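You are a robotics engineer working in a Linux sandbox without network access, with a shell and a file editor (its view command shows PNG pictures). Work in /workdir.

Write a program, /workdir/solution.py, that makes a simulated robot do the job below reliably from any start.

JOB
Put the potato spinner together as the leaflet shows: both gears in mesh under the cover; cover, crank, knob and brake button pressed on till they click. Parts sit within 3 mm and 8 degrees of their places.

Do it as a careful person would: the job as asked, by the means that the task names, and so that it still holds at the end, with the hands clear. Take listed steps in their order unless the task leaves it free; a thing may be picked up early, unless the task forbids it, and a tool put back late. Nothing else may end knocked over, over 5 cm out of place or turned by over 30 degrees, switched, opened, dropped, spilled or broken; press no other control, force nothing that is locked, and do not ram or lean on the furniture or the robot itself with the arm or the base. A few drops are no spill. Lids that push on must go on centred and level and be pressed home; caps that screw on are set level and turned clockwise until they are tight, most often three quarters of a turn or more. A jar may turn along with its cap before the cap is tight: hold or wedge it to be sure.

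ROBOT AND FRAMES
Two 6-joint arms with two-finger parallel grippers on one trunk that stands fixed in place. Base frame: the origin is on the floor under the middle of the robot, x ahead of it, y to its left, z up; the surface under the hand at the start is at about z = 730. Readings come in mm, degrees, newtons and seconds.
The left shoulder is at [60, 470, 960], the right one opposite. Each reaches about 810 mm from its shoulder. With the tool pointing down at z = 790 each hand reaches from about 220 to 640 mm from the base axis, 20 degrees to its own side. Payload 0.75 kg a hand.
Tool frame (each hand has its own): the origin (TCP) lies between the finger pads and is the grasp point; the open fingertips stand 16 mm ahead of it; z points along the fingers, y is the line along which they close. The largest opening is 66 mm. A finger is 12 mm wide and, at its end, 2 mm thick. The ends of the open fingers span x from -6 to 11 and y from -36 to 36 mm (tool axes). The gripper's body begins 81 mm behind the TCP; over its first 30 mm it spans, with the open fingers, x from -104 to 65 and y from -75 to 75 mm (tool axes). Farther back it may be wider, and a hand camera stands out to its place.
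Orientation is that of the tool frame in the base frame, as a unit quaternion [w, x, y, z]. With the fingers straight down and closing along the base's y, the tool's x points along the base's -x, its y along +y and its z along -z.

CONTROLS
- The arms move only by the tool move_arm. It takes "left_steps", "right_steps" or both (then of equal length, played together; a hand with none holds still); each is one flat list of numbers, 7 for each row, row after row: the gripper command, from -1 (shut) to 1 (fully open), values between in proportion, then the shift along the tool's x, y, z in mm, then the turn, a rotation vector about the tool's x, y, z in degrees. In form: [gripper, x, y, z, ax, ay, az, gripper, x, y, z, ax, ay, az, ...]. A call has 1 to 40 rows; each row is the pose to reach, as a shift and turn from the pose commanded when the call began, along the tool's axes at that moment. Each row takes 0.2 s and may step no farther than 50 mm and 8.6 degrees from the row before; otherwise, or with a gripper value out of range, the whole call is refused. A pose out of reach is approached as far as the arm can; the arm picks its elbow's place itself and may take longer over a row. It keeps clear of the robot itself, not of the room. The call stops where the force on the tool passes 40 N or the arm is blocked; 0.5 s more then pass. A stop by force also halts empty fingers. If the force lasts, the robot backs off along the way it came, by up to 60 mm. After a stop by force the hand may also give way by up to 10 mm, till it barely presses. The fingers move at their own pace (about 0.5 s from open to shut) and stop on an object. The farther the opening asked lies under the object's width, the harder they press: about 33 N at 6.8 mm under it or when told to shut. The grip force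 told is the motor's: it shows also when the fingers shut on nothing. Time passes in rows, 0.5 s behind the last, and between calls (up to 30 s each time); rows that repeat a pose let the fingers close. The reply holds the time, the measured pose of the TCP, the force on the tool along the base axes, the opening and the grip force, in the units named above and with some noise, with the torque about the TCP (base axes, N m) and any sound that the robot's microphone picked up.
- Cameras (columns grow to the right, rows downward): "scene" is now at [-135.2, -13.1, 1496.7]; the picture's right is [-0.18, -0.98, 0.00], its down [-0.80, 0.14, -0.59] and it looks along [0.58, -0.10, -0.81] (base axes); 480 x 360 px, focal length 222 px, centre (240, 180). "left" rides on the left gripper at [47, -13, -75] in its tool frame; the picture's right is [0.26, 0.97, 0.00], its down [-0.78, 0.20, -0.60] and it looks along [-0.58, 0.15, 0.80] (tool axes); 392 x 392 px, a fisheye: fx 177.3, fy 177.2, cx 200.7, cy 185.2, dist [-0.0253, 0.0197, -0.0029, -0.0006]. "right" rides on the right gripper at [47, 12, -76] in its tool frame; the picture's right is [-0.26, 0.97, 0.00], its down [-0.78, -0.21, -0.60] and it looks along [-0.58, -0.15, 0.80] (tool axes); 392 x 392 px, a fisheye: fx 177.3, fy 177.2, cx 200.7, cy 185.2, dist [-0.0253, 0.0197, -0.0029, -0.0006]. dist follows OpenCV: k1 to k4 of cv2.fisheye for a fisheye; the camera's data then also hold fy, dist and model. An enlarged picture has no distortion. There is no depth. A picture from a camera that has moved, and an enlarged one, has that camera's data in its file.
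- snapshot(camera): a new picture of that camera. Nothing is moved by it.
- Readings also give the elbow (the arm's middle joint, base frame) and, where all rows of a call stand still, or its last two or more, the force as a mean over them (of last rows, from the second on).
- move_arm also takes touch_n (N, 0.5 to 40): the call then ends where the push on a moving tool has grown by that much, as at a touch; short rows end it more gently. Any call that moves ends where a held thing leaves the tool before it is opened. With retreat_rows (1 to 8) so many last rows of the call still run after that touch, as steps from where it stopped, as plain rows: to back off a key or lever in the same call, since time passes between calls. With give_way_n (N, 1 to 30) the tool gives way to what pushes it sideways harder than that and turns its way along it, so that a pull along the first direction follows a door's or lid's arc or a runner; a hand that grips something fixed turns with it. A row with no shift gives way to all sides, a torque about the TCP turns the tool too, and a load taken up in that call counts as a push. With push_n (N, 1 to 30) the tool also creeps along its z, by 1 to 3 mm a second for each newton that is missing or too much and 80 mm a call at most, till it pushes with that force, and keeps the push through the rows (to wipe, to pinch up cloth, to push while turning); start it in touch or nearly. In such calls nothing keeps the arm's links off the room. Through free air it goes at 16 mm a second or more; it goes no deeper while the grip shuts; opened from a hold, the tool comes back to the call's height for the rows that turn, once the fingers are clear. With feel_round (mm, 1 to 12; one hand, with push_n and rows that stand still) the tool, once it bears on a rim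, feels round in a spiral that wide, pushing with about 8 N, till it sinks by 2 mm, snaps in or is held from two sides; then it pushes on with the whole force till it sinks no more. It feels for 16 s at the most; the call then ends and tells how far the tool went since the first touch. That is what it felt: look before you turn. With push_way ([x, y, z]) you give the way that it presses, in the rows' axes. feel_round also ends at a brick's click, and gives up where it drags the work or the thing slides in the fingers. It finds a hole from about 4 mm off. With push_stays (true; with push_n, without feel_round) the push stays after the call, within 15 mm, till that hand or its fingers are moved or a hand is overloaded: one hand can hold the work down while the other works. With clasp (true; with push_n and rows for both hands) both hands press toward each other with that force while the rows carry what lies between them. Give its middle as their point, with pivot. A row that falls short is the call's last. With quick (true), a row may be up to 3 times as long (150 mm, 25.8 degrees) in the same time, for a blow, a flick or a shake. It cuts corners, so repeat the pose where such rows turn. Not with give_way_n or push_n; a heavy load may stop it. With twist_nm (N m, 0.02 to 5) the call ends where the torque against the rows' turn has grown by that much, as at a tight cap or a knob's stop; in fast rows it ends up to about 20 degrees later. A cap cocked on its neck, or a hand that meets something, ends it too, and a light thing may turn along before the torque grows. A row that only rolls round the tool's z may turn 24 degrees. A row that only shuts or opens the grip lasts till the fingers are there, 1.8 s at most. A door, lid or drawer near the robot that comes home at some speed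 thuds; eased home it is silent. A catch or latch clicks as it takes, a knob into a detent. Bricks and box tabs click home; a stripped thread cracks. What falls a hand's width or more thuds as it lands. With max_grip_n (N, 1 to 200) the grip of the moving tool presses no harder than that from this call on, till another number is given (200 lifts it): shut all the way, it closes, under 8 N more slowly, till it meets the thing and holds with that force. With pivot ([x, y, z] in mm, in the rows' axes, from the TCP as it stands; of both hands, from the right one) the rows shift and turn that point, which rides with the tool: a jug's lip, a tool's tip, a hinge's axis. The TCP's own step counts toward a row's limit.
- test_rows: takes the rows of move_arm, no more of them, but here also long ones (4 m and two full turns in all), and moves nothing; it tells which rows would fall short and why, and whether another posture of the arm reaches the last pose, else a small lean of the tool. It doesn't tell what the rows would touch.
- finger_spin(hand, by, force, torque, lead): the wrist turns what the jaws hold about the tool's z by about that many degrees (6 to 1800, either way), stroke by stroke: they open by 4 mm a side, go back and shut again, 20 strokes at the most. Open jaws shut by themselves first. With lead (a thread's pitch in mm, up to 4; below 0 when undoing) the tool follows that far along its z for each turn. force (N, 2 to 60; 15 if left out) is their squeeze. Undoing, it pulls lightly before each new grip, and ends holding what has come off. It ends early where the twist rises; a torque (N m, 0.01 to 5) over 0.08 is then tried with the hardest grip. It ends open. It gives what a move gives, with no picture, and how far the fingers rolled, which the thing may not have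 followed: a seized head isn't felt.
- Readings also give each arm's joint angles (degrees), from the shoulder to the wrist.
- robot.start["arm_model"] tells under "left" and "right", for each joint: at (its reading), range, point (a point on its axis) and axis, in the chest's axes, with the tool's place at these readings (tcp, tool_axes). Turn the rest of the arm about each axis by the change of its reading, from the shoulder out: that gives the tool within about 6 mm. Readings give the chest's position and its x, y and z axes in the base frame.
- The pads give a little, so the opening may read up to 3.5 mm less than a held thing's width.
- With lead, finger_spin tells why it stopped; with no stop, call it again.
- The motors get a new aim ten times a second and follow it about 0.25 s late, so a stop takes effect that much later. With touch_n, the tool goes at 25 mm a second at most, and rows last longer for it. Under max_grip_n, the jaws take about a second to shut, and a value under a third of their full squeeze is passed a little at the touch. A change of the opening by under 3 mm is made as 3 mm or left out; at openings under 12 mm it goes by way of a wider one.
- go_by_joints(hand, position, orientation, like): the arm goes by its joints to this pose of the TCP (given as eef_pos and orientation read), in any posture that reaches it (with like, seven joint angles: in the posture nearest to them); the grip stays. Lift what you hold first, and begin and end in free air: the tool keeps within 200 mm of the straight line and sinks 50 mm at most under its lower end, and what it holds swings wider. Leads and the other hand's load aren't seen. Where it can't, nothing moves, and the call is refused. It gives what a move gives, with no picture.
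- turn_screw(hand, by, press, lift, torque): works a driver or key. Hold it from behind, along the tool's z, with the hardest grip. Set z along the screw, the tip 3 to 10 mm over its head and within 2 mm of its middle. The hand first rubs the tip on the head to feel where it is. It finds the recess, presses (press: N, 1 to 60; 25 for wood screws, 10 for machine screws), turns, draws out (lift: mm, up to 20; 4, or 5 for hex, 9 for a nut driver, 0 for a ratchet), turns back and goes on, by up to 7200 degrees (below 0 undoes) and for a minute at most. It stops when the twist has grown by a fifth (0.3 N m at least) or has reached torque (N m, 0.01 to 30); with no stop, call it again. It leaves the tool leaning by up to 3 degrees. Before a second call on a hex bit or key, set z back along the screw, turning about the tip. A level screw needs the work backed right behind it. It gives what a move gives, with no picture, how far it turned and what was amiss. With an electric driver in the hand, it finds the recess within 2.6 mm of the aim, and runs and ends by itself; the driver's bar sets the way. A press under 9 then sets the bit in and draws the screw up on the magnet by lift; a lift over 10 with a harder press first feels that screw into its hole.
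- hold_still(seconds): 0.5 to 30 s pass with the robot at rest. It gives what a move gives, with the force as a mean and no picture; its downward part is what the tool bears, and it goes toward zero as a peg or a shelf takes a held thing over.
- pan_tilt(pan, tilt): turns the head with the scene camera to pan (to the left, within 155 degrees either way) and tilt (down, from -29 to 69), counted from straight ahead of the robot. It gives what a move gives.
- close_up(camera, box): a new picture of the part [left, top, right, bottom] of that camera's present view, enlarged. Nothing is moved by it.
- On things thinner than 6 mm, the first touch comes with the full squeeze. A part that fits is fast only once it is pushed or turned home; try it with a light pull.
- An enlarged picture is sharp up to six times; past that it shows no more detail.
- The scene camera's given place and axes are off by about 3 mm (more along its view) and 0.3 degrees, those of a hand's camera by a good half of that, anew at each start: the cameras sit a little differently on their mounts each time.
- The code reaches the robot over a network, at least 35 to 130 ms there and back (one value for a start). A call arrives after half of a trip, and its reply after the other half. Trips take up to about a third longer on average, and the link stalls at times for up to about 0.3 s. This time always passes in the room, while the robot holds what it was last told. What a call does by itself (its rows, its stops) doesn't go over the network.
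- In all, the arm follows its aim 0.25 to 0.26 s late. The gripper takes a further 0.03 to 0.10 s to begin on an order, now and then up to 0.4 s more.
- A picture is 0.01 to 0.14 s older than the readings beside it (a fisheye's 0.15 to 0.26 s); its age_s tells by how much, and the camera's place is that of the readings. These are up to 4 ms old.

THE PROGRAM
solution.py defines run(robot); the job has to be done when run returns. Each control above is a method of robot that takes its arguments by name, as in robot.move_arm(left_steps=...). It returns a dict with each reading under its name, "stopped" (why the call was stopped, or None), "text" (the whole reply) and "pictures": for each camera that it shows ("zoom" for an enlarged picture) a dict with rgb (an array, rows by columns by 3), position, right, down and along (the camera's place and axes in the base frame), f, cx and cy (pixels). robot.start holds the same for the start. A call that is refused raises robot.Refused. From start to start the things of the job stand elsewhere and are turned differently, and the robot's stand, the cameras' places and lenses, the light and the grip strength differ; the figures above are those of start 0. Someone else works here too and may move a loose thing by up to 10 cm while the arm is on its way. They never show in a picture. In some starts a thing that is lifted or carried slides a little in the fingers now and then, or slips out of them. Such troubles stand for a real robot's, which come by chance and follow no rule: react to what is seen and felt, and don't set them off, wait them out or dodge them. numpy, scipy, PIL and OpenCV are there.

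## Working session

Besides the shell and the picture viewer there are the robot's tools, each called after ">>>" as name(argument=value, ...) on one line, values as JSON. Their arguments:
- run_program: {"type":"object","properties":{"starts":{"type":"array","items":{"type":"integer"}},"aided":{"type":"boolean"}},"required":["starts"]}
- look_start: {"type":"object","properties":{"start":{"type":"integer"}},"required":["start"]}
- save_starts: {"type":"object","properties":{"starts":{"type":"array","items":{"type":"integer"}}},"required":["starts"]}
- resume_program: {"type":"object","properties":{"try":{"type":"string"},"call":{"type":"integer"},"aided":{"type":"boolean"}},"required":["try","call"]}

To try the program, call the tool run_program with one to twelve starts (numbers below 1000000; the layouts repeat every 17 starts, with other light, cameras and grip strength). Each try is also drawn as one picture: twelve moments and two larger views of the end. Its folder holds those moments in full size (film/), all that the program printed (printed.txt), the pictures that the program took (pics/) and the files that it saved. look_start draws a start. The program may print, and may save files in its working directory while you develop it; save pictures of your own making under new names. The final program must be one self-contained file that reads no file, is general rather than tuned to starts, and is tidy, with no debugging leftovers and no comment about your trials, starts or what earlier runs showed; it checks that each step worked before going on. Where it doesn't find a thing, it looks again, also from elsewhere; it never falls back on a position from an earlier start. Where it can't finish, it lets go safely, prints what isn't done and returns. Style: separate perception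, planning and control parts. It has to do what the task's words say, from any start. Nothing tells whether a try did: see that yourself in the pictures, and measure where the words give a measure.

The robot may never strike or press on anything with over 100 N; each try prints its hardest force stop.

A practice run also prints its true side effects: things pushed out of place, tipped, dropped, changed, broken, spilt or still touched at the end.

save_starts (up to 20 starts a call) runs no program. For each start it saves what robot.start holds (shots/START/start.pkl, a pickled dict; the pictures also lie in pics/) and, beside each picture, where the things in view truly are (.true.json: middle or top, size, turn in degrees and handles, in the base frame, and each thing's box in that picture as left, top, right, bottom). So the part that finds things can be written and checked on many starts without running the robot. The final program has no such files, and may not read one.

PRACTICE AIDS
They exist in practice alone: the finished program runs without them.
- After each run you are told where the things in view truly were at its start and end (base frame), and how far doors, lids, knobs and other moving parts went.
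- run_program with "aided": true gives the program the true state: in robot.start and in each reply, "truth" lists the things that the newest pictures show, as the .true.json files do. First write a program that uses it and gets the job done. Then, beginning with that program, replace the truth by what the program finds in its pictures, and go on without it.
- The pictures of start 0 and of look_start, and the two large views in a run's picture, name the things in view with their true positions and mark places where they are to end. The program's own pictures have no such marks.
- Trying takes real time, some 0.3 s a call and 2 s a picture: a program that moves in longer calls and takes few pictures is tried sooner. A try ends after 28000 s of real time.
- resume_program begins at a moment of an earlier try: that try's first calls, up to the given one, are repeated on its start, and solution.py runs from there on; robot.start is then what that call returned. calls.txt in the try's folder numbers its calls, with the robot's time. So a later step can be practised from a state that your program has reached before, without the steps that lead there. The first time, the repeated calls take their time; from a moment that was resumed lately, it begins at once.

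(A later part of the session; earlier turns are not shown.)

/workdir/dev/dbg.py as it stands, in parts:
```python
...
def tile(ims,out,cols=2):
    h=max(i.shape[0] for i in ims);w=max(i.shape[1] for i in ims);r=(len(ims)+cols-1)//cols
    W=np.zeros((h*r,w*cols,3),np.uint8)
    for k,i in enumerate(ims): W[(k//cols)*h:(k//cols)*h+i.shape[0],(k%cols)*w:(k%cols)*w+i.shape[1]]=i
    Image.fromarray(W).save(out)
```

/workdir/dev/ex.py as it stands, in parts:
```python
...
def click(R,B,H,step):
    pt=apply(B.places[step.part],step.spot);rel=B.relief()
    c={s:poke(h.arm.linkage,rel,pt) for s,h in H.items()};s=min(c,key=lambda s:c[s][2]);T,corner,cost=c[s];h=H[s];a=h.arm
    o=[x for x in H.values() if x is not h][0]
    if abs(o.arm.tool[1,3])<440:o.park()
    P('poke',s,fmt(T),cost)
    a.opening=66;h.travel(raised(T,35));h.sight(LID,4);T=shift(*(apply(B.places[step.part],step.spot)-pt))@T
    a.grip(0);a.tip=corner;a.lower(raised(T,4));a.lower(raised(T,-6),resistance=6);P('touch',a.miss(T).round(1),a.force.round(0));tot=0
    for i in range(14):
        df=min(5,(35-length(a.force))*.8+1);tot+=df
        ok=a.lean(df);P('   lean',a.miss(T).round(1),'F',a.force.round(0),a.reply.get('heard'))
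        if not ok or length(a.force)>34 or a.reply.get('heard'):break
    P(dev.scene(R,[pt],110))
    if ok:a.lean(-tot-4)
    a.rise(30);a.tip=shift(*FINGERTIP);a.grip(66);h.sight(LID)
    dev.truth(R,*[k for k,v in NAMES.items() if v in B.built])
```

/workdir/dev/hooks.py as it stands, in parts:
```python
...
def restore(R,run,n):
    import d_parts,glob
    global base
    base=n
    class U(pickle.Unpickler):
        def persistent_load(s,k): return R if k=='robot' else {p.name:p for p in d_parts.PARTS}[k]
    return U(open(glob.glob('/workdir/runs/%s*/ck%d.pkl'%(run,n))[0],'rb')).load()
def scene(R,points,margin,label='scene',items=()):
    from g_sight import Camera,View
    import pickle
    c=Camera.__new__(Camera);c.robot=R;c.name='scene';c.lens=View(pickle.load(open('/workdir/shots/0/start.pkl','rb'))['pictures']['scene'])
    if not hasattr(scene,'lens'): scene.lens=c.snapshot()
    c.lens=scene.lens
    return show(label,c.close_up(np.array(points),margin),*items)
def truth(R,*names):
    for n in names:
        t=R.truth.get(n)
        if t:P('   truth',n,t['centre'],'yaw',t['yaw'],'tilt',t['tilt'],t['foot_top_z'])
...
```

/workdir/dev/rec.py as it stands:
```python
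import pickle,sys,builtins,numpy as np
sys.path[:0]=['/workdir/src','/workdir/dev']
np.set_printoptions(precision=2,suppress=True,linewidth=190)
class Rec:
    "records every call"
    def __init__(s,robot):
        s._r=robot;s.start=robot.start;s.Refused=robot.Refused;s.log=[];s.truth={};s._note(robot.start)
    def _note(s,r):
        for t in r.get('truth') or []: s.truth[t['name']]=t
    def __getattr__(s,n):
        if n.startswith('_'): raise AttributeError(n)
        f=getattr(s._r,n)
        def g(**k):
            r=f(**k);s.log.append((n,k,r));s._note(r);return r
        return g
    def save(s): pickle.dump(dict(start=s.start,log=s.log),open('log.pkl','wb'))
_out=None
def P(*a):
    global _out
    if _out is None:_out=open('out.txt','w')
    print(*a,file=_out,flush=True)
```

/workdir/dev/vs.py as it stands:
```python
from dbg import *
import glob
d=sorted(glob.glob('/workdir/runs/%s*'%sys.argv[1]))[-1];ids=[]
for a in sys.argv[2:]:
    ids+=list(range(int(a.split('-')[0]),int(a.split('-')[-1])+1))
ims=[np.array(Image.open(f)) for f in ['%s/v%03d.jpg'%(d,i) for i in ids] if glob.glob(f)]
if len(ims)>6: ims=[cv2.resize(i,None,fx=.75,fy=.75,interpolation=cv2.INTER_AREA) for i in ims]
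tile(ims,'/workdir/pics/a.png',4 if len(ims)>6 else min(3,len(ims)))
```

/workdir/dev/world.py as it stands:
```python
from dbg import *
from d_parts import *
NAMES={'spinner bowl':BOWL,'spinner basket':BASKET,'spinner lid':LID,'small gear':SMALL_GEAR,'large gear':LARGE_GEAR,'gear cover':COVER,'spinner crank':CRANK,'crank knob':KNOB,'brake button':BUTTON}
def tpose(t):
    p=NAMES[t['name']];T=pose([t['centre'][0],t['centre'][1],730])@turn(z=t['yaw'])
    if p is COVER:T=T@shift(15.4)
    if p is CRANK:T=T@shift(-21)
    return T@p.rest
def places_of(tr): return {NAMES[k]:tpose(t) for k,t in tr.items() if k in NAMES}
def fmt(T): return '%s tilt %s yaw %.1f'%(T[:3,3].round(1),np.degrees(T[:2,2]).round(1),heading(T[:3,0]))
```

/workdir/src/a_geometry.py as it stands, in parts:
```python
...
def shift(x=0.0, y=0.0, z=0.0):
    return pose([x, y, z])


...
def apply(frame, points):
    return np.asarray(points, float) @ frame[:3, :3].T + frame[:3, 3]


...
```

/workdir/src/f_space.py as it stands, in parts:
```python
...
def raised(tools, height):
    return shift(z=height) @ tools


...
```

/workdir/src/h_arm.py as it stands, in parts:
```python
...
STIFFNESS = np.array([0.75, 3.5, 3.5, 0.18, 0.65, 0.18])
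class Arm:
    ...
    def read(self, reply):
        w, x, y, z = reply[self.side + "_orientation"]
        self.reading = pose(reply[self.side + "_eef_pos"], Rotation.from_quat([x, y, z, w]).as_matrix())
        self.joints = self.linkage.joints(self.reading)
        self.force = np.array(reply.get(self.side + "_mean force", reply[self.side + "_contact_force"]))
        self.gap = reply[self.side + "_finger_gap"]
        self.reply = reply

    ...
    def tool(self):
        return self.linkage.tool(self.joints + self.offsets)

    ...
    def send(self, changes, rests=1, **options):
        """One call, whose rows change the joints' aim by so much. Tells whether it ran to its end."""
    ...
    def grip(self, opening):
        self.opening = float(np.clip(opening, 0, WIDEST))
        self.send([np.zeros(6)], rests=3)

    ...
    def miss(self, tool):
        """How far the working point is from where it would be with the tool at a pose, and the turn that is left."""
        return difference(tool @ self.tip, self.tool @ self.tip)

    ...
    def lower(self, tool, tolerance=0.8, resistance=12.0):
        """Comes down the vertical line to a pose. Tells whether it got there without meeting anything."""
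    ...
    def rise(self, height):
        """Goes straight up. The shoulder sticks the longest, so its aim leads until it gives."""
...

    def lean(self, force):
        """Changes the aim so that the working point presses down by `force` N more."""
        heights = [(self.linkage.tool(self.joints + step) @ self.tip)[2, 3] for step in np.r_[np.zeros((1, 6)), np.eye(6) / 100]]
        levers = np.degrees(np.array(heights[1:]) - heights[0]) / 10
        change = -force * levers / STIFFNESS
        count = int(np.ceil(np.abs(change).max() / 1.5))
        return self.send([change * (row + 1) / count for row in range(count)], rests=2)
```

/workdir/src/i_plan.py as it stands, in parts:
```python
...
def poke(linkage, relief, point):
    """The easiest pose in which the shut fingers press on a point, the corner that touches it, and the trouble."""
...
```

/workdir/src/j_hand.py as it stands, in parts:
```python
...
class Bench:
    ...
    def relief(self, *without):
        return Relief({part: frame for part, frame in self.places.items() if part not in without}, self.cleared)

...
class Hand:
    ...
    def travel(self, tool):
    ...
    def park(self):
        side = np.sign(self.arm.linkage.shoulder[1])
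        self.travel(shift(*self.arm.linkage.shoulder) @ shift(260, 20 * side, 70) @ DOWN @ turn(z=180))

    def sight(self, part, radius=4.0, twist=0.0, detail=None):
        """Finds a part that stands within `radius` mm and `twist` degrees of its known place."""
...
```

```bash
cd /workdir && cut -c1-170 runs/023_start0/out.txt | grep -v -e '->' -e 'truth s' -e 'truth large'
```

```text
MOVE knob right True 7.1 [ 304.9 -236.2  754.4] tilt [-11.8  20.1] yaw -59.4 > [398.   69.9 897.6] tilt [49.1  7.5] yaw 8.7
701 r sight crank v1 score 0.70 n 295 [441.3  34.1 854.2] tilt [-0.1 -0.1] yaw 127.5 d [ 4.3 -1.6 -0.7 -0.2  0.1 -1.2]
704 r sight knob v2 score 0.82 n 278 [ 289.9 -211.2  741.2] tilt [ 28.6 -49.1] yaw 119.7 d [ 0.4 -1.   0.2 -1.2 -0.6 -0.4]
713 r sight knob v3 score 0.79 n 441 [ 290.6 -210.5  742. ] tilt [ 28.6 -49.2] yaw 119.5 d [ 0.3 -0.4  0.6  0.1  0.  -0. ]
down [-0.63  0.57  0.52  0.02  0.45  0.46] [ 1.6 -0.1  2. ]
gap 25.6
729 r held knob v4 score 0.71 n 508 [ 290.6 -210.2  763.1] tilt [ 28.8 -49.1] yaw 120.5 d [ 0.2 -0.4  0.1  0.1  0.  -0.2]
732 r held knob v5 score 0.72 n 503 [417.6  65.5 934.3] tilt [-0.4 -0.7] yaw -172.4 d [-0.6  0.7  1.2  0.  -0.1  0. ]
733 r sight lid v6 score 0.72 n 143 [468.8  -3.8 825.4] tilt [-0.2  0.7] yaw 127.1 d [ 1.  -1.2 -0.4 -0.1 -0.  -0.4]
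741 r sight lid v7 score 0.71 n 200 [469.8  -3.4 826.3] tilt [-0.3  0.3] yaw 127.1 d [ 0.3 -0.1  0.1  0.2 -0.   0.1]
742 r held knob v8 score 0.72 n 499 [414.3  69.9 892. ] tilt [-0.  -0.2] yaw -171.5 d [ 0.7  0.3 -0.1 -0.1  0.1  0. ]
== checkpoint 742 
   miss [  0.2  -0.  -23.8  -0.2   0.    0.3] F [0. 1. 2.]
   miss [  0.3  -0.1 -21.3  -0.1   0.1   0.2] F [1. 1. 2.]
   miss [  0.5   0.3 -19.   -0.2   0.1   0.2] F [1. 2. 4.]
   miss [  0.7  -0.3 -16.5  -0.2   0.1  -0. ] F [0. 1. 2.]
   miss [  1.   -0.3 -13.3   0.   -0.1  -0.2] F [-2. -2.  2.]
   miss [  0.6  -0.6 -10.1  -0.1  -0.2  -0.2] F [-1. -0.  2.]
   miss [ 0.5 -0.4 -7.1  0.1  0.  -0.2] F [-2. -3.  2.]
   miss [ 0.4 -0.8 -4.9  0.  -0.1 -0.1] F [-1. -2.  2.]
   miss [ 0.1 -1.4 -4.7 -0.2  0.1 -0.2] F [1. 2. 2.]
   miss [ 0.2 -0.7 -2.2 -0.2  0.3 -0.1] F [0. 1. 3.]
   miss [-0.1 -1.1 -1.8 -0.4  0.5 -0.4] F [0. 5. 4.]
   miss [ 0.5 -1.2 -1.3 -0.3  0.7 -0.3] F [-3. -8.  5.]
   miss [ 0.6 -1.2 -1.3 -0.4  0.7 -0.1] F [-2. -1.  6.]
756 r held knob v9 score 0.71 n 499 [414.   70.7 866.3] tilt [-0.8 -0.4] yaw -171.2 d [ 0.2  0.2 -0.   0.1 -0.1  0. ]
v10
768 r sight lid v11 score 0.72 n 222 [469.8  -2.9 827.5] tilt [0.1 0.2] yaw 126.7 d [-0.4  0.5  0.7  0.   0.4 -0.3]
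769 r sight knob v12 score 0.75 n 569 [413.6  71.1 866.2] tilt [-1.4  2.1] yaw 127.3 d [-0.4  0.2  1.2 -2.3 -1.3 -0. ]
REL [47.5  0.3 11.3] tilt [ 2.6 -0. ] yaw 0.3
   truth gear cover [447.0, 23.0, 841.0] yaw 129.0 tilt 0 [829.0, 853.0]
   truth crank knob [407.0, 72.0, 883.0] yaw -168.0 tilt 2 [865.0, 901.0]
== checkpoint 769 
poke left [415.5  69.6 917.3] tilt [ 7. -7.] yaw 135.0 0.12859120597212456
777 l sight lid v13 score 0.64 n 534 [466.7   0.5 827.5] tilt [-0.2 -0.1] yaw 128.7 d [-3.3  3.3 -0.1  0.3 -0.3  2. ]
touch [-0.2  0.9  1.   0.6  0.5 -0.2] [-2.  3.  6.]
   lean [ 2.1  0.8  1.9  0.3 -0.3 -0.3] F [-5.  5. 12.] None
    798 l heard: snap, pop
   lean [ 2.8 -0.2  3.2 -0.2 -0.8 -0.3] F [-4.  5. 17.] snap, pop
v14
    800 l heard: snap
807 l sight lid v15 score 0.66 n 527 [466.5   0.6 826.9] tilt [-0.5  0.2] yaw 128.3 d [ 0.  -0.1 -0.6 -0.4 -0.3 -0.4]
   truth gear cover [447.0, 23.0, 841.0] yaw 129.0 tilt 0 [828.0, 853.0]
   truth crank knob [408.0, 73.0, 882.0] yaw -168.0 tilt 3 [864.0, 899.0]
== checkpoint 807 
MOVE brake button left True 4.4 [ 309.5 -131.6  758.6] tilt [ 17.2 -22.9] yaw 127.0 > [521.5  33.9 855.9] tilt [  4.1 -28.3] yaw 98.3
809 l sight lid v16 score 0.72 n 379 [465.1   0.9 827.9] tilt [-0.3  0.2] yaw 128.2 d [-1.3  0.1  1.   0.   0.2 -0.1]
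811 l sight brake button v17 score 0.71 n 311 [ 311.2 -133.7  728.4] tilt [-0.4  0.2] yaw -158.0 d [-0.8  1.3 -1.6 -0.2 -0.4  0. ]
820 l sight brake button v18 score 0.74 n 449 [ 311.  -133.1  728.7] tilt [0.1 0.1] yaw -158.0 d [-0.3  0.6  0.3  0.1  0.5 -0. ]
down [-0.43  0.73  0.   -0.25 -0.02 -0.11] [-4.3 11.8  3.3]
gap 22.3
833 l held brake button v19 score 0.68 n 385 [ 310.5 -133.1  754.9] tilt [0.2 0.3] yaw -53.1 d [ 0.3 -0.2  0.4  0.3 -0.  -0. ]
835 l held brake button v20 score 0.53 n 376 [522.7  23.6 898.5] tilt [-1.   2.2] yaw -80.9 d [ 0.3 -2.4 -1.7 -1.  -0.1 -0. ]
836 l sight lid v21 score 0.72 n 373 [464.9   0.6 827.4] tilt [-0.4  0.3] yaw 128.2 d [-0.2 -0.5 -0.4 -0.2 -0.   0.1]
847 l sight lid v22 score 0.64 n 320 [465.4   1.5 827.5] tilt [-0.3 -0.4] yaw 128.9 d [0.5 0.7 0.1 0.7 0.1 0.8]
848 l held brake button v23 score 0.66 n 391 [519.7  31.5 846.7] tilt [ 0.3 -1.4] yaw -81.6 d [-0.5  2.2  2.   1.1  0.1 -0. ]
== checkpoint 848 
   miss [  0.1   2.3 -17.4  -0.   -0.1   0. ] F [ 2. -1.  1.]
   miss [  0.1   1.4 -14.9  -0.   -0.1   0. ] F [ 0. -1.  2.]
   miss [ -1.1  -0.  -12.6   0.   -0.1  -0. ] F [ 1. -2.  2.]
   miss [ -1.1  -0.7 -10.   -0.1  -0.   -0.1] F [ 3. -2.  1.]
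   miss [-1.1  0.3 -8.9  0.2  0.  -0.5] F [ 4. -5.  4.]
   miss [-0.2  0.  -6.8  0.1 -0.3 -0.5] F [ 3. -1.  2.]
   miss [-1.  -0.4 -4.7  0.2  0.2 -0.3] F [ 2. -2.  2.]
   miss [-0.6 -0.4 -2.2  0.1  0.3 -0.2] F [ 3. -2.  2.]
   miss [-1.3  0.1 -1.9  0.2  0.5 -0.3] F [ 2. -1.  4.]
   miss [-1.1  0.5 -1.9  0.3  0.4 -0.3] F [-6.  5.  4.]
   miss [-1.3  1.1 -1.6  0.7  0.6 -0.3] F [ 3. -1.  9.]
860 l held brake button v24 score 0.81 n 317 [521.8  30.1 829.5] tilt [-0.3  0.5] yaw -81.5 d [-0.4  0.3 -0.1  0.2  0.3 -0. ]
v25
871 l sight lid v26 score 0.66 n 345 [464.7   1.9 827.5] tilt [-0.5 -0. ] yaw 128.8 d [-0.7  0.5  0.  -0.4 -0.2 -0.1]
872 l sight brake button v27 score 0.75 n 385 [521.4  30.4 830. ] tilt [-0.1 -0.1] yaw 128.9 d [-0.2  0.2  2.1 -0.3  0.2  0. ]
REL [-13.3 -62.1   2. ] tilt [-0.3 -0.2] yaw 0.1
   truth gear cover [447.0, 24.0, 841.0] yaw 129.0 tilt 0 [828.0, 853.0]
   truth crank knob [408.0, 73.0, 882.0] yaw -168.0 tilt 3 [864.0, 899.0]
   truth brake button [522.0, 27.0, 842.0] yaw 177.0 tilt 0 [830.0, 854.0]
== checkpoint 872 
poke left [520.2  32.5 871. ] tilt [ 14.3 -24.8] yaw 120.0 1.2406326879978185
874 l sight lid v28 score 0.69 n 363 [465.7   1.4 827.2] tilt [-0.3  0.4] yaw 128.9 d [ 1.  -0.5 -0.3 -0.5  0.2  0.1]
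touch [-1.9  1.5 -1.3  0.8  0.7 -0.1] [0. 0. 7.]
    887 l heard: snap
   lean [-1.3  0.8  0.6  0.3  0.9 -0.1] F [ 2. -2. 13.] snap
v29
897 l sight lid v30 score 0.65 n 377 [465.9   1.  827. ] tilt [-0.4  0.8] yaw 129.0 d [ 0.2 -0.4 -0.3 -0.4 -0.1  0.1]
   truth gear cover [447.0, 24.0, 841.0] yaw 129.0 tilt 0 [828.0, 853.0]
   truth crank knob [408.0, 73.0, 882.0] yaw -168.0 tilt 3 [864.0, 899.0]
   truth brake button [522.0, 27.0, 841.0] yaw 177.0 tilt 0 [829.0, 853.0]
== checkpoint 897 
```

```bash
cd /workdir && python dev/vs.py 023 7 8 10 12 14 15 22 29; python - <<'E'
import pickle
lg=pickle.load(open('/workdir/runs/023_start0/log.pkl','rb'))
for i,(n,k,r) in enumerate(lg['log']):
    if 795<=i+694<=801 and n=='move_arm':print(i+694,r['time_s'],r['left_eef_pos'],r['left_contact_force'],r.get('heard'),[x for x in r['text'].split('\n') if 'heard' in x])
E
cat runs/023_start0/printed.txt | tail -5; tail -3 runs/023_start0/calls.txt
```

```text
795 1092.7 [407.3, 62.8, 917.0] [1.4, -1.7, 5.1] None []
796 1093.7 [407.0, 63.3, 916.7] [-2.5, 2.6, 6.2] None []
797 1094.8 [404.9, 63.4, 915.6] [-4.5, 4.9, 12.0] None []
798 1096.0 [404.5, 64.3, 914.2] [-4.8, 6.8, 17.8] snap, pop ['heard: snap, pop']
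800 1097.4 [407.5, 63.6, 915.4] [-1.1, 1.9, 2.7] snap ['heard: snap']
801 1098.2 [407.8, 62.9, 916.2] [5.2, -5.7, 0.0] None []
899 1205.8 s move_arm
900 1208.6 s move_arm
901 1209.8 s move_arm
```

View /workdir/pics/a.png

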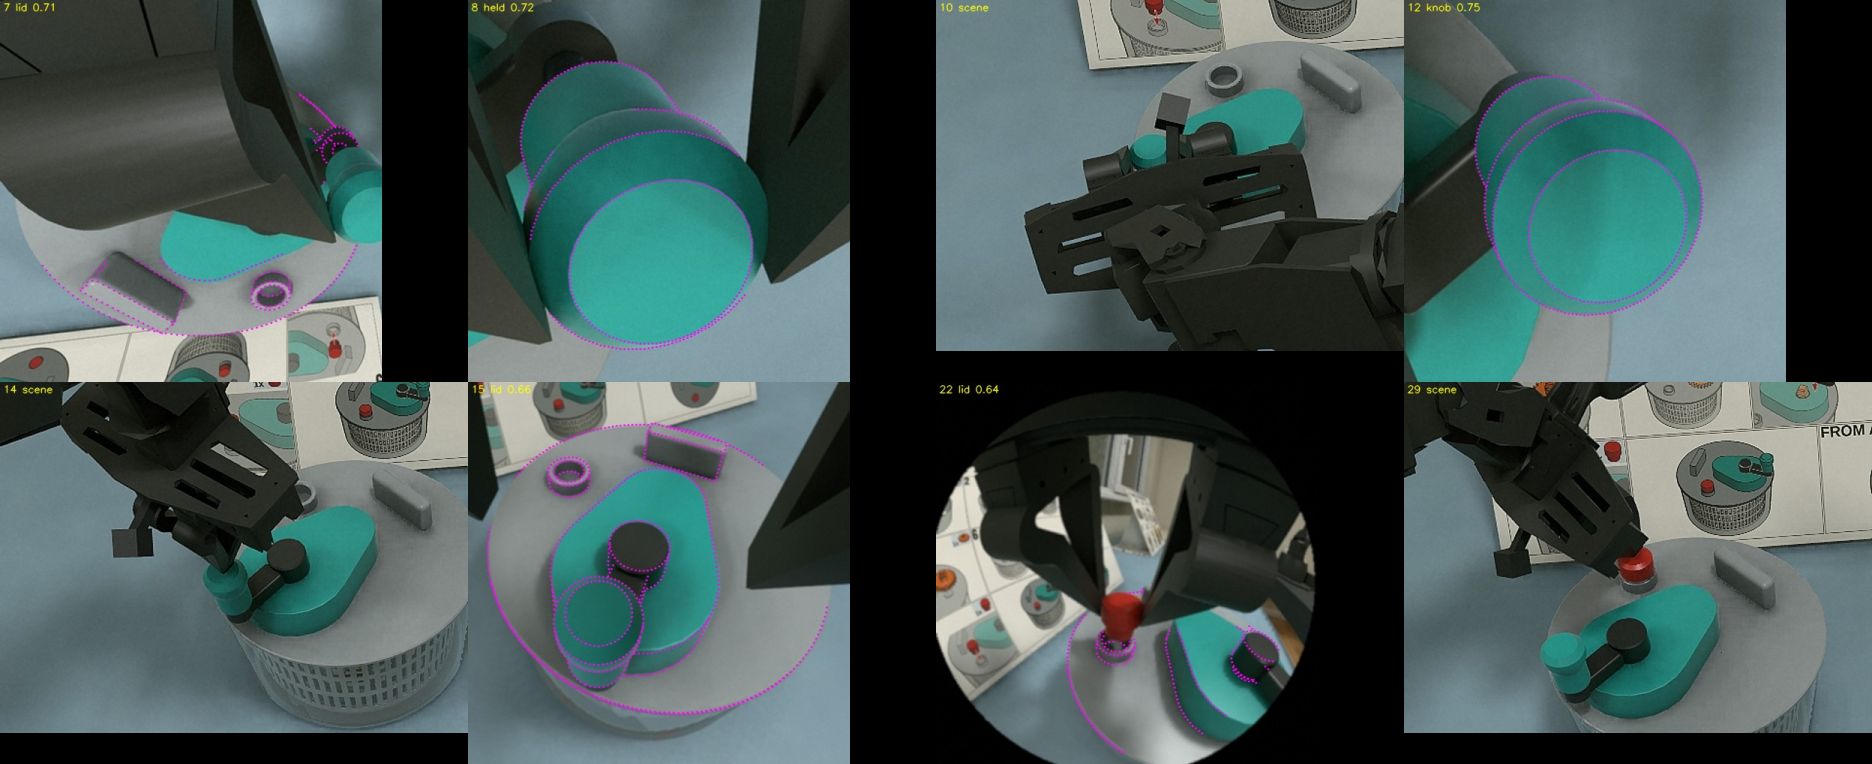

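View /workdir/runs/023_start0/film.png

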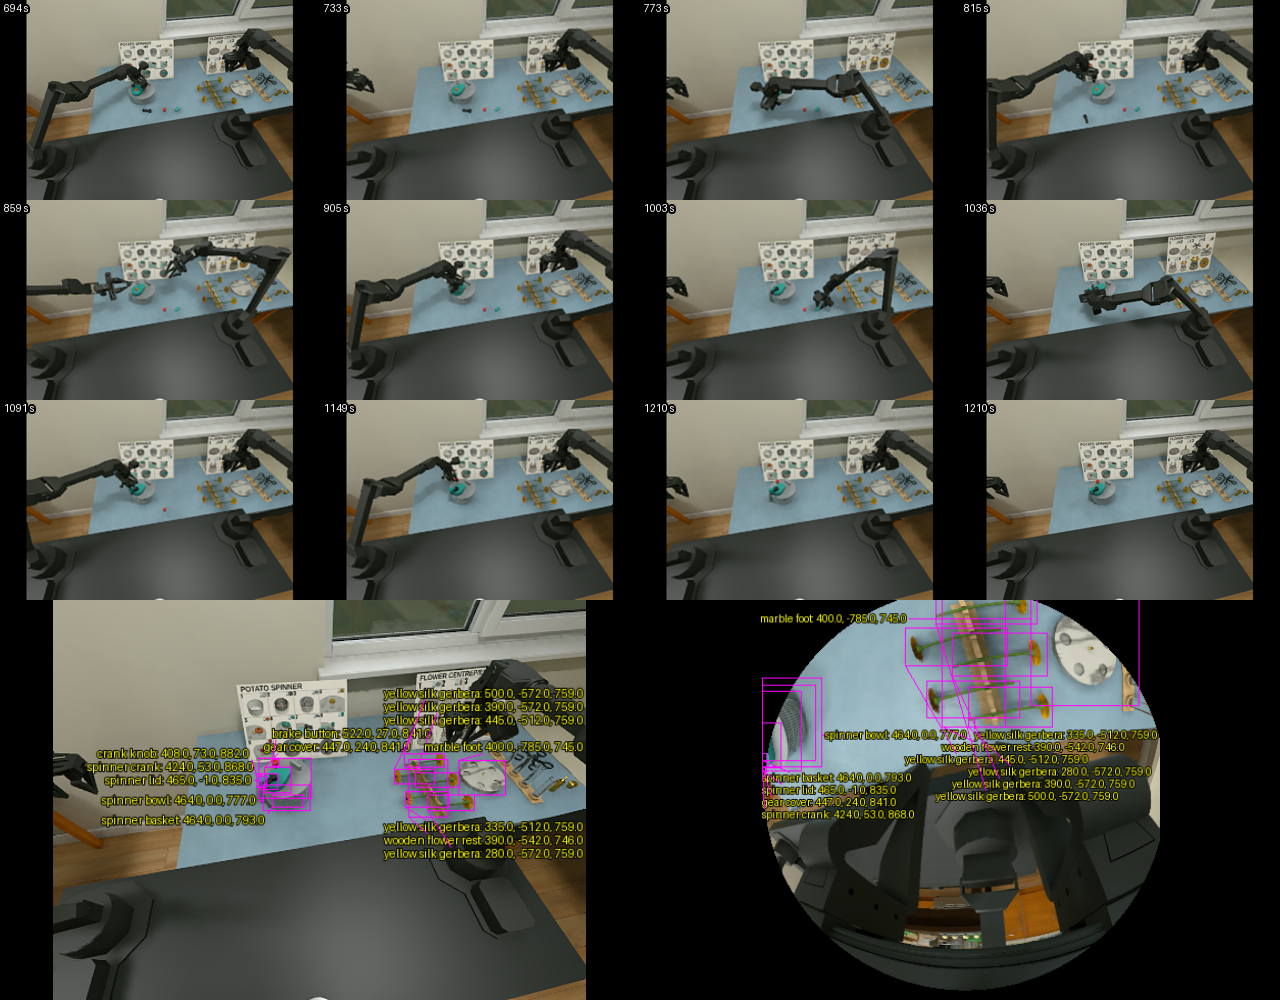

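```bash
cd /workdir && grep -A9 -e '^807' runs/023_start0/out.txt | grep truth; cat >> dev/ex.py <<'E'
def fine(R,B,H,step,top=24,spot=None):
    spot=spot or step.spot
    pt=apply(B.places[step.part],spot);rel=B.relief()
    c={s:poke(h.arm.linkage,rel,pt) for s,h in H.items()};s=min(c,key=lambda s:c[s][2]);T,corner,cost=c[s];h=H[s];a=h.arm
    o=[x for x in H.values() if x is not h][0]
    if abs(o.arm.tool[1,3])<440:o.park()
    a.opening=66;h.travel(raised(T,35));h.sight(LID,4);T=shift(*(apply(B.places[step.part],spot)-pt))@T
    a.grip(0);a.tip=corner;a.lower(raised(T,4));a.lower(raised(T,-6),resistance=5);P('touch',a.miss(T).round(1),a.force.round(0));tot=0
    names=[k for k,v in NAMES.items() if v in B.built[2:]]
    def tr():dev.scene(R,[pt],90);P('     ',' | '.join('%s %s t%s %s'%(n[-5:],R.truth[n]['centre'],R.truth[n]['tilt'],R.truth[n]['foot_top_z']) for n in names if n in R.truth and n[-4:]!='gear').replace('.0',''))
    tr()
    for i in range(30):
        tot+=1.5;ok=a.lean(1.5);P('   lean',a.miss(T).round(1),'F',a.force.round(0),a.reply.get('heard'))
        if a.reply.get('heard'):tr()
        if not ok or a.force[2]>top:break
    tr()
    for i in range(int(tot/3)+2):
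        a.lean(-3);P('   back',a.miss(T).round(1),'F',a.force.round(0),a.reply.get('heard'))
        if a.reply.get('heard'):tr()
    a.rise(30);a.tip=shift(*FINGERTIP);a.grip(66);tr()
E
cat > solution.py <<'E'
import sys; sys.path.insert(0,'/workdir/dev')
from ex import *
def run(robot):
    R=Rec(robot);B,H=dev.restore(R,'023',769)
    try:
        fine(R,B,H,LEAFLET[6],24)
    finally: R.save()
E
```

```text
   truth spinner bowl [464.0, 0.0, 777.0] yaw -7.0 tilt 0 [730.0, 824.0]
   truth spinner basket [464.0, 0.0, 793.0] yaw -52.0 tilt 1 [740.0, 846.0]
   truth spinner lid [465.0, -1.0, 835.0] yaw 127.0 tilt 0 [816.0, 854.0]
   truth large gear [437.0, 35.0, 849.0] yaw 128.0 tilt 3 [831.0, 868.0]
   truth gear cover [447.0, 23.0, 841.0] yaw 129.0 tilt 0 [828.0, 853.0]
   truth spinner crank [424.0, 53.0, 868.0] yaw 128.0 tilt 3 [852.0, 883.0]
   truth crank knob [408.0, 73.0, 882.0] yaw -168.0 tilt 3 [864.0, 899.0]
```

>>> resume_program(try="023_start0", call=769, aided=true)

```text
start 0: the program ran to its end; ended at 1118 s after 55 calls; force stops 0; side effects: none; picture: runs/024_start0/film.png
truly, at the start (base frame, mm): spinner bowl middle [490.0, 43.0, 777.0], turned -91.0 degrees; spinner basket middle [523.0, 249.0, 782.0], turned 83.0 degrees; spinner lid middle [472.0, -266.0, 749.0], turned -7.0 degrees; small gear middle [261.0, -9.0, 738.0], turned 25.0 degrees; large gear middle [300.0, 86.0, 747.0], turned -168.0 degrees; gear cover middle [292.0, 229.0, 742.0], turned 146.0 degrees; spinner crank middle [327.0, -10.0, 744.0], turned 74.0 degrees; crank knob middle [297.0, -224.0, 743.0], turned 121.0 degrees; brake button middle [309.0, -133.0, 742.0], turned -158.0 degrees; yellow silk gerbera middle [335.0, -512.0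, 759.0], turned 106.0 degrees
truly, at the end (base frame, mm): spinner bowl middle [464.0, 0.0, 777.0], turned -7.0 degrees; spinner basket middle [464.0, 0.0, 793.0], turned -52.0 degrees; spinner lid middle [465.0, -1.0, 835.0], turned 127.0 degrees; gear cover middle [447.0, 23.0, 841.0], turned 128.0 degrees; spinner crank middle [424.0, 52.0, 868.0], turned 129.0 degrees; crank knob middle [408.0, 73.0, 882.0], turned -167.0 degrees; brake button middle [309.0, -133.0, 742.0], turned -158.0 degrees; yellow silk gerbera middle [335.0, -512.0, 759.0], turned 106.0 degrees; yellow silk gerbera middle [445.0, -512.0, 759.0], turned 106.0 degrees; wooden flower rest middle [390.0, -542.0, 746.0], turned -90.0 degrees; yellow silk gerbera middle [280.0, -572.0, 759.0], turned -74.0 degrees; yellow silk gerbera middle [390.0, -572.0, 759.0], turned -74.0 degrees; yellow silk gerbera middle [500.0, -572.0, 759.0], turned -74.0 degrees; spinner leaflet middle [730.0, -78.0, 863.0], turned -94.0 degrees; marble foot middle [400.0, -785.0, 745.0], turned 0.0 degrees
```

```bash
cd /workdir && cut -c1-200 runs/024_start0/out.txt | grep -v -e '->' -e ' heard'
```

```text
777 l sight lid v1 score 0.64 n 530 [466.6   0.4 827.6] tilt [-0.3 -0.2] yaw 128.7 d [-3.4  3.2 -0.   0.4 -0.4  2. ]
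touch [-0.1  0.4  1.   0.5  0.4 -0.1] [-5.  7.  6.]
      r lid [465, -1, 835] t0 [816, 854] | cover [447, 23, 841] t0 [828, 853] | crank [424, 52, 868] t3 [852, 883] |  knob [407, 72, 883] t2 [865, 901]
   lean [-0.2  0.5  1.1  0.4  0.4 -0.2] F [-2.  2.  8.] None
   lean [ 0.2  0.6  1.4  0.5  0.2 -0.4] F [-3.  4. 10.] None
   lean [ 0.1  0.8  1.5  0.5  0.3 -0.5] F [-0. -0. 14.] None
   lean [ 0.5  0.2  1.7  0.4  0.  -0.6] F [-3.  3. 14.] None
   lean [ 1.8 -0.7  3.1  0.2 -0.3 -0.4] F [-3.  3. 15.] snap, pop
      r lid [465, -1, 835] t0 [816, 854] | cover [447, 23, 841] t0 [828, 853] | crank [422, 53, 868] t5 [851, 885] |  knob [406, 73, 881] t5 [863, 900]
   lean [ 2.4 -0.9  3.4  0.1 -0.6 -0.6] F [-3.  3. 17.] pop
      r lid [465, -1, 835] t0 [816, 854] | cover [447, 23, 841] t0 [828, 853] | crank [422, 53, 868] t5 [851, 885] |  knob [405, 73, 881] t5 [862, 900]
   lean [ 2.1 -0.6  3.4  0.2 -0.5 -0.5] F [-0. -0. 21.] snap
      r lid [465, -1, 835] t0 [816, 854] | cover [447, 23, 841] t0 [828, 853] | crank [422, 53, 868] t5 [851, 885] |  knob [406, 73, 881] t5 [862, 899]
   lean [ 2.5 -0.7  3.4  0.2 -0.6 -0.5] F [-2.  2. 20.] None
   lean [ 2.6 -1.2  3.8  0.  -0.7 -0.6] F [-0.  0. 23.] None
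   lean [ 3.1 -1.9  4.2 -0.  -0.8 -0.6] F [-2.  4. 23.] pop
      r lid [465, -1, 835] t0 [816, 854] | cover [447, 23, 841] t0 [828, 853] | crank [422, 53, 868] t6 [850, 886] |  knob [405, 74, 880] t6 [861, 899]
   lean [ 3.4 -2.3  4.4  0.  -1.  -0.7] F [ 0.  0. 28.] None
      r lid [465, -1, 835] t0 [816, 854] | cover [447, 23, 841] t0 [828, 853] | crank [422, 54, 868] t7 [850, 886] |  knob [405, 74, 880] t7 [861, 899]
   back [ 3.4 -2.3  4.5  0.  -1.  -0.7] F [-2.  3. 23.] None
   back [ 3.  -2.4  4.3  0.1 -0.8 -0.7] F [-1.  0. 21.] None
   back [ 2.5 -2.7  3.9 -0.1 -0.6 -0.6] F [-5.  6. 15.] None
   back [ 2.2 -2.5  3.6 -0.2 -0.6 -0.6] F [-5.  6. 13.] None
   back [ 1.8 -1.7  3.4 -0.1 -0.4 -0.6] F [-5.  5. 10.] None
   back [-0.6 -1.2  2.6  0.1  0.2 -0.5] F [-3.  3.  7.] None
   back [-1.1 -0.9  2.2  0.2  0.4 -0.5] F [-2.  2.  3.] None
      r lid [465, -1, 835] t0 [816, 854] | cover [447, 23, 841] t0 [828, 853] | crank [424, 52, 868] t3 [852, 883] |  knob [408, 73, 882] t3 [864, 899]
```

```bash
cd /workdir && cat > solution.py <<'E'
import sys; sys.path.insert(0,'/workdir/dev')
from ex import *
def run(robot):
    R=Rec(robot);B,H=dev.restore(R,'023',769)
    try:
        fine(R,B,H,LEAFLET[6],24)
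        P('CRANK');fine(R,B,H,LEAFLET[5],24)
        P('COVER');fine(R,B,H,LEAFLET[4],24,(-35,0,24))
        P('KNOB inner');fine(R,B,H,LEAFLET[6],24,(-7,0,34))
    finally: R.save()
E
```

```text
(no output)
```

>>> resume_program(try="023_start0", call=769, aided=true)

```text
start 0: the program ran to its end; ended at 1301 s after 199 calls; force stops 0; side effects: none; picture: runs/025_start0/film.png
truly, at the start (base frame, mm): spinner bowl middle [490.0, 43.0, 777.0], turned -91.0 degrees; spinner basket middle [523.0, 249.0, 782.0], turned 83.0 degrees; spinner lid middle [472.0, -266.0, 749.0], turned -7.0 degrees; small gear middle [261.0, -9.0, 738.0], turned 25.0 degrees; large gear middle [300.0, 86.0, 747.0], turned -168.0 degrees; gear cover middle [292.0, 229.0, 742.0], turned 146.0 degrees; spinner crank middle [327.0, -10.0, 744.0], turned 74.0 degrees; crank knob middle [297.0, -224.0, 743.0], turned 121.0 degrees; brake button middle [309.0, -133.0, 742.0], turned -158.0 degrees; yellow silk gerbera middle [335.0, -512.0, 759.0], turned 106.0 degrees
truly, at the end (base frame, mm): spinner bowl middle [464.0, 0.0, 777.0], turned -7.0 degrees; spinner basket middle [464.0, 0.0, 793.0], turned -53.0 degrees; spinner lid middle [465.0, 0.0, 835.0], turned 127.0 degrees; gear cover middle [448.0, 25.0, 842.0], turned 129.0 degrees; spinner crank middle [425.0, 52.0, 868.0], turned 130.0 degrees; crank knob middle [409.0, 71.0, 883.0], turned -166.0 degrees; brake button middle [309.0, -133.0, 742.0], turned -158.0 degrees; yellow silk gerbera middle [335.0, -512.0, 759.0], turned 106.0 degrees; yellow silk gerbera middle [445.0, -512.0, 759.0], turned 106.0 degrees; wooden flower rest middle [390.0, -542.0, 746.0], turned -90.0 degrees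; yellow silk gerbera middle [280.0, -572.0, 759.0], turned -74.0 degrees; yellow silk gerbera middle [390.0, -572.0, 759.0], turned -74.0 degrees; yellow silk gerbera middle [500.0, -572.0, 759.0], turned -74.0 degrees; spinner leaflet middle [730.0, -78.0, 863.0], turned -94.0 degrees; marble foot middle [400.0, -785.0, 745.0], turned 0.0 degrees
```

```bash
cd /workdir && cut -c1-200 runs/025_start0/out.txt | grep -v -e '->' -e 'None$' | sed 's/.*| cover/ cover/'
```

```text
777 l sight lid v1 score 0.64 n 534 [466.7   0.1 827.6] tilt [-0.3 -0.1] yaw 128.7 d [-3.2  2.9  0.   0.3 -0.4  2. ]
touch [-0.1  1.1  0.7  0.5  0.5 -0.2] [ 4. -6.  6.]
 cover [447, 23, 841] t0 [828, 853] | crank [424, 52, 868] t2 [852, 883] |  knob [408, 72, 883] t2 [865, 900]
    802 l heard: snap
   lean [ 3.7 -0.9  3.4  0.3 -0.3 -0.1] F [ 0. -1. 15.] snap
 cover [447, 23, 841] t0 [828, 853] | crank [422, 53, 868] t6 [850, 886] |  knob [405, 74, 881] t7 [862, 900]
    806 l heard: pop
   lean [ 4.5 -2.7  4.4  0.1 -0.5 -0.5] F [-1.  3. 18.] pop
 cover [447, 23, 843] t2 [828, 857] | crank [421, 54, 868] t8 [849, 887] |  knob [404, 75, 880] t8 [860, 899]
 cover [447, 23, 843] t3 [828, 859] | crank [421, 55, 869] t10 [849, 889] |  knob [403, 75, 879] t10 [859, 899]
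 cover [447, 23, 842] t0 [830, 854] | crank [424, 52, 868] t0 [854, 882] |  knob [409, 72, 883] t0 [866, 900]
CRANK
830 l sight lid v7 score 0.69 n 389 [465.9   0.1 827.2] tilt [ 0.6 -0.6] yaw 128.3 d [-0.6 -0.3 -0.4  0.5  0.9 -0.4]
touch [-0.5  0.3  0.5  0.4  0.3 -0.3] [ 3. -4.  9.]
 cover [447, 23, 842] t0 [829, 854] | crank [424, 52, 868] t0 [854, 882] |  knob [409, 72, 883] t0 [866, 900]
 cover [447, 23, 842] t0 [829, 854] | crank [424, 52, 868] t0 [854, 882] |  knob [408, 72, 883] t0 [866, 900]
 cover [447, 23, 842] t0 [830, 854] | crank [425, 51, 868] t0 [854, 882] |  knob [409, 71, 883] t0 [866, 900]
COVER
876 r sight lid v11 score 0.66 n 520 [470.3  -2.7 825.7] tilt [-0.1  0.3] yaw 126.4 d [ 4.3 -2.7 -1.6 -0.9 -0.7 -1.9]
touch [-1.9 -2.3 -5.1 -0.8  0.8 -0. ] [ 0. -3. 15.]
 cover [447, 25, 842] t1 [828, 855] | crank [425, 53, 869] t1 [854, 883] |  knob [409, 72, 884] t1 [867, 901]
 cover [447, 26, 841] t1 [828, 855] | crank [424, 53, 868] t1 [854, 883] |  knob [408, 72, 884] t1 [867, 901]
 cover [448, 26, 842] t0 [830, 854] | crank [423, 53, 868] t0 [854, 882] |  knob [407, 72, 883] t0 [866, 900]
KNOB inner
928 l sight lid v15 score 0.54 n 524 [466.5   2.4 827. ] tilt [-0.7 -0. ] yaw 127.8 d [-3.9  4.9  1.1  0.3 -0.6  1.4]
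touch [-1.   0.7 -0.6  0.7  0.7 -0.1] [ 1. -3. 10.]
 cover [448, 25, 842] t0 [829, 854] | crank [424, 52, 868] t0 [854, 882] |  knob [408, 71, 883] t0 [866, 900]
 cover [448, 25, 843] t3 [828, 859] | crank [423, 53, 868] t4 [851, 884] |  knob [405, 73, 881] t4 [863, 899]
 cover [448, 25, 842] t0 [830, 854] | crank [425, 52, 868] t0 [854, 882] |  knob [409, 71, 883] t0 [866, 900]
```

```bash
cd /workdir && python - <<'E'
s=open('src/h_arm.py').read()
a=s.index('    def lean(')
s=s[:a]+'''    def lean(self, force):
        """Changes the aim so that the working point presses with this much more force, a vector in N."""
        points = (self.linkage.tool(self.joints + np.r_[np.zeros((1, 6)), np.eye(6) / 100]) @ self.tip)[:, :3, 3]
        change = np.degrees(points[1:] - points[0]) / 10 @ force / STIFFNESS
        count = int(np.ceil(np.abs(change).max() / 1.5))
        return self.send([change * (row + 1) / count for row in range(count)], rests=2)
'''
open('src/h_arm.py','w').write(s)
s=open('dev/ex.py').read()
s=s.replace("def fine(R,B,H,step,top=24,spot=None):\n","def fine(R,B,H,step,top=24,spot=None,slant=0):\n    way=-UP-slant*B.places[step.base][:3,0]\n").replace("a.lean(1.5)","a.lean(1.5*way)").replace("a.lean(-3)","a.lean(-3*way)").replace("a.lean(df)","a.lean(-df*UP)").replace("a.lean(-tot-4)","a.lean((tot+4)*UP)")
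open('dev/ex.py','w').write(s)
E
cat > solution.py <<'E'
import sys; sys.path.insert(0,'/workdir/dev')
from ex import *
def run(robot):
    R=Rec(robot);B,H=dev.restore(R,'023',769)
    try:
        fine(R,B,H,LEAFLET[6],26,slant=0.4)
    finally: R.save()
E
```

```text
(no output)
```

>>> resume_program(try="023_start0", call=769, aided=true)

```text
start 0: the program ran to its end; ended at 1119 s after 53 calls; force stops 0; side effects: none; picture: runs/026_start0/film.png
truly, at the start (base frame, mm): spinner bowl middle [490.0, 43.0, 777.0], turned -91.0 degrees; spinner basket middle [523.0, 249.0, 782.0], turned 83.0 degrees; spinner lid middle [472.0, -266.0, 749.0], turned -7.0 degrees; small gear middle [261.0, -9.0, 738.0], turned 25.0 degrees; large gear middle [300.0, 86.0, 747.0], turned -168.0 degrees; gear cover middle [292.0, 229.0, 742.0], turned 146.0 degrees; spinner crank middle [327.0, -10.0, 744.0], turned 74.0 degrees; crank knob middle [297.0, -224.0, 743.0], turned 121.0 degrees; brake button middle [309.0, -133.0, 742.0], turned -158.0 degrees; yellow silk gerbera middle [335.0, -512.0, 759.0], turned 106.0 degrees
truly, at the end (base frame, mm): spinner bowl middle [464.0, 0.0, 777.0], turned -7.0 degrees; spinner basket middle [464.0, 0.0, 793.0], turned -52.0 degrees; spinner lid middle [465.0, -1.0, 835.0], turned 127.0 degrees; gear cover middle [447.0, 23.0, 841.0], turned 129.0 degrees; spinner crank middle [423.0, 52.0, 868.0], turned 130.0 degrees; crank knob middle [407.0, 71.0, 882.0], turned -166.0 degrees; brake button middle [309.0, -133.0, 742.0], turned -158.0 degrees; yellow silk gerbera middle [335.0, -512.0, 759.0], turned 106.0 degrees; yellow silk gerbera middle [445.0, -512.0, 759.0], turned 106.0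 degrees; wooden flower rest middle [390.0, -542.0, 746.0], turned -90.0 degrees; yellow silk gerbera middle [280.0, -572.0, 759.0], turned -74.0 degrees; yellow silk gerbera middle [390.0, -572.0, 759.0], turned -74.0 degrees; yellow silk gerbera middle [500.0, -572.0, 759.0], turned -74.0 degrees; spinner leaflet middle [730.0, -78.0, 863.0], turned -94.0 degrees; marble foot middle [400.0, -785.0, 745.0], turned 0.0 degrees
```

```bash
cd /workdir && cut -c1-200 runs/026_start0/out.txt | grep -v -e '->' -e ' heard' | sed 's/.*| cover/ cover/'
```

```text
777 l sight lid v1 score 0.63 n 533 [466.6   0.4 827.5] tilt [-0.3 -0.2] yaw 128.7 d [-3.4  3.2 -0.1  0.4 -0.4  2. ]
touch [-0.3  0.9  1.1  0.4  0.4 -0.1] [-3.  5.  7.]
 cover [447, 23, 841] t0 [828, 853] | crank [423, 52, 868] t3 [852, 883] |  knob [407, 72, 883] t3 [865, 901]
   lean [-1.   1.5  1.   0.7  0.6  0.1] F [ 1. -0. 12.] None
   lean [-0.7  1.8  1.2  0.9  0.6 -0. ] F [-2.  4. 11.] None
   lean [-0.7  2.   1.2  0.9  0.6 -0. ] F [-2.  3. 13.] None
   lean [-1.1  2.6  1.5  0.9  0.7 -0. ] F [ 1.  1. 16.] None
   lean [-0.9  2.5  2.   1.   0.6 -0. ] F [-2.  4. 17.] snap
 cover [447, 23, 841] t0 [828, 853] | crank [423, 52, 868] t3 [852, 883] |  knob [407, 71, 882] t2 [864, 899]
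   lean [-0.8  2.5  2.1  1.   0.6 -0.2] F [-2.  3. 19.] None
   lean [-0.4  2.7  2.2  1.1  0.3 -0. ] F [-7. 10. 19.] None
   lean [-0.4  2.8  2.3  1.2  0.4 -0. ] F [-3.  5. 22.] None
   lean [-0.5  3.   2.3  1.3  0.3 -0.4] F [-4.  7. 25.] None
   lean [-0.   3.2  2.3  1.4  0.3 -0.4] F [-6.  9. 24.] None
   lean [ 0.1  3.3  2.3  1.4  0.2 -0.4] F [-3.  5. 28.] None
 cover [447, 23, 841] t0 [828, 853] | crank [423, 51, 868] t3 [851, 884] |  knob [406, 70, 881] t2 [864, 899]
   back [ 0.1  3.4  2.2  1.4  0.2 -0.4] F [-3.  5. 25.] None
   back [ 0.1  3.2  2.2  1.4  0.3 -0.4] F [-5.  7. 20.] None
   back [ 0.2  3.1  2.   1.2  0.1 -0.4] F [-4.  5. 17.] None
   back [ 0.5  2.7  2.   0.9  0.1 -0.3] F [-5.  6. 13.] None
   back [ 0.4  2.8  1.8  1.   0.1 -0. ] F [-3.  3. 12.] None
   back [0.  2.  1.9 0.7 0.3 0.1] F [-0.  1.  8.] None
   back [-0.   1.5  1.8  0.8  0.4  0.1] F [ 3. -4.  6.] None
 cover [447, 23, 841] t0 [829, 853] | crank [423, 52, 868] t2 [852, 883] |  knob [407, 71, 882] t2 [864, 900]
```

```bash
cd /workdir
cat runs/013*/solution.py; ls -la --time-style=full-iso runs/023_start0/{solution.py,out.txt} runs/022_start0/{solution.py,out.txt}
```

```text
import sys; sys.path.insert(0,'/workdir/dev')
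from rec import *
from j_hand import *
from world import *
def run(robot):
    R=Rec(robot);B=Bench();tr=places_of(R.truth);rng=np.random.default_rng(1)
    for p,T in tr.items():
        B.note(p,shift(3,-2)@T,5.0);P(p.name,fmt(T))
    B.cleared=np.concatenate([apply(T,p.skin) for p,T in tr.items()])
    H={s:Hand(R,s,B) for s in('left','right')}
    for h in H.values():h.park()
    for s,tour in(('right',[(LID,0,10),(LID,70,0),(LID,-70,0),(CRANK,0,30),(KNOB,0,0),(BOWL,0,30)]),('left',[(LARGE_GEAR,0,0),(LARGE_GEAR,70,10),(COVER,-70,0),(COVER,0,35),(BASKET,0,10),(BOWL,0,20),(SMALL_GEAR,0,10)])):
        h=H[s]
        for p,roll,tilt in tour:
            h.travel(vantage(h.arm.linkage,B.relief(),apply(B.places[p],p.shape.middle),70+p.shape.radius*.6,roll,tilt))
            h.sight(p,10,6)
        h.park()
    dev.checkpoint((B,H),R)
    R.save()
-rw-r--r-- 1 agent agent  7186 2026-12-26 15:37:27.561690485 +0000 runs/022_start0/out.txt
-rw-r--r-- 1 agent agent   718 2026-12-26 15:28:08.523293620 +0000 runs/022_start0/solution.py
-rw-r--r-- 1 agent agent 10091 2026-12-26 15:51:03.284543215 +0000 runs/023_start0/out.txt
-rw-r--r-- 1 agent agent   529 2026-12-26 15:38:45.660335056 +0000 runs/023_start0/solution.py
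```

>>> save_starts(starts=[17,34,51,68,18,35,52,20,37,54,100,101])

```text
shots/17: start.pkl, pics/000_scene.true.json, pics/000_right.true.json, pics/000_left.true.json
shots/34: start.pkl, pics/000_scene.true.json, pics/000_right.true.json, pics/000_left.true.json
shots/51: start.pkl, pics/000_scene.true.json, pics/000_right.true.json, pics/000_left.true.json
shots/68: start.pkl, pics/000_scene.true.json, pics/000_right.true.json, pics/000_left.true.json
shots/18: start.pkl, pics/000_scene.true.json, pics/000_right.true.json, pics/000_left.true.json
shots/35: start.pkl, pics/000_scene.true.json, pics/000_right.true.json, pics/000_left.true.json
shots/52: start.pkl, pics/000_scene.true.json, pics/000_right.true.json, pics/000_left.true.json
shots/20: start.pkl, pics/000_scene.true.json, pics/000_right.true.json, pics/000_left.true.json
shots/37: start.pkl, pics/000_scene.true.json, pics/000_right.true.json, pics/000_left.true.json
shots/54: start.pkl, pics/000_scene.true.json, pics/000_right.true.json, pics/000_left.true.json
shots/100: start.pkl, pics/000_scene.true.json, pics/000_right.true.json, pics/000_left.true.json
shots/101: start.pkl, pics/000_scene.true.json, pics/000_right.true.json, pics/000_left.true.json
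```

```bash
cd /workdir && python - <<'E'
import sys; sys.path.insert(0,'dev')
from dbg import *
from maps import truth
ims=[]
for n in [0,17,34,51,68,1,18,35,52,3,20,37,54,100,101,2,4,5,6,7,8,9,10,11,12,13,14,15]:
    im=np.array(Image.open('shots/%d/pics/000_scene.png'%n))[60:300,60:420].copy();cv2.putText(im,str(n),(4,16),0,.6,(255,255,0),2);ims.append(im)
tile(ims,'pics/a.png',5)
for n in (0,17,34,1,18):
    d=truth(n);print(n,[(k[-5:],t['centre'][:2],t['yaw']) for k,t in d.items()][:4])
E
```

```text
0 [(' bowl', [490.0, 43.0], -91.0), ('asket', [523.0, 249.0], 83.0), ('r lid', [472.0, -266.0], -7.0), (' gear', [261.0, -9.0], 25.0)]
17 [(' bowl', [490.0, 43.0], -91.0), ('asket', [523.0, 249.0], 83.0), ('r lid', [472.0, -266.0], -7.0), (' gear', [261.0, -9.0], 25.0)]
34 [(' bowl', [490.0, 43.0], -91.0), ('asket', [523.0, 249.0], 83.0), ('r lid', [472.0, -266.0], -7.0), (' gear', [261.0, -9.0], 25.0)]
1 [(' bowl', [471.0, 127.0], -173.0), ('asket', [466.0, 387.0], -101.0), ('r lid', [415.0, -139.0], 107.0), (' gear', [221.0, 50.0], 173.0)]
18 [(' bowl', [471.0, 127.0], -173.0), ('asket', [466.0, 387.0], -101.0), ('r lid', [415.0, -139.0], 107.0), (' gear', [221.0, 50.0], 173.0)]
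```

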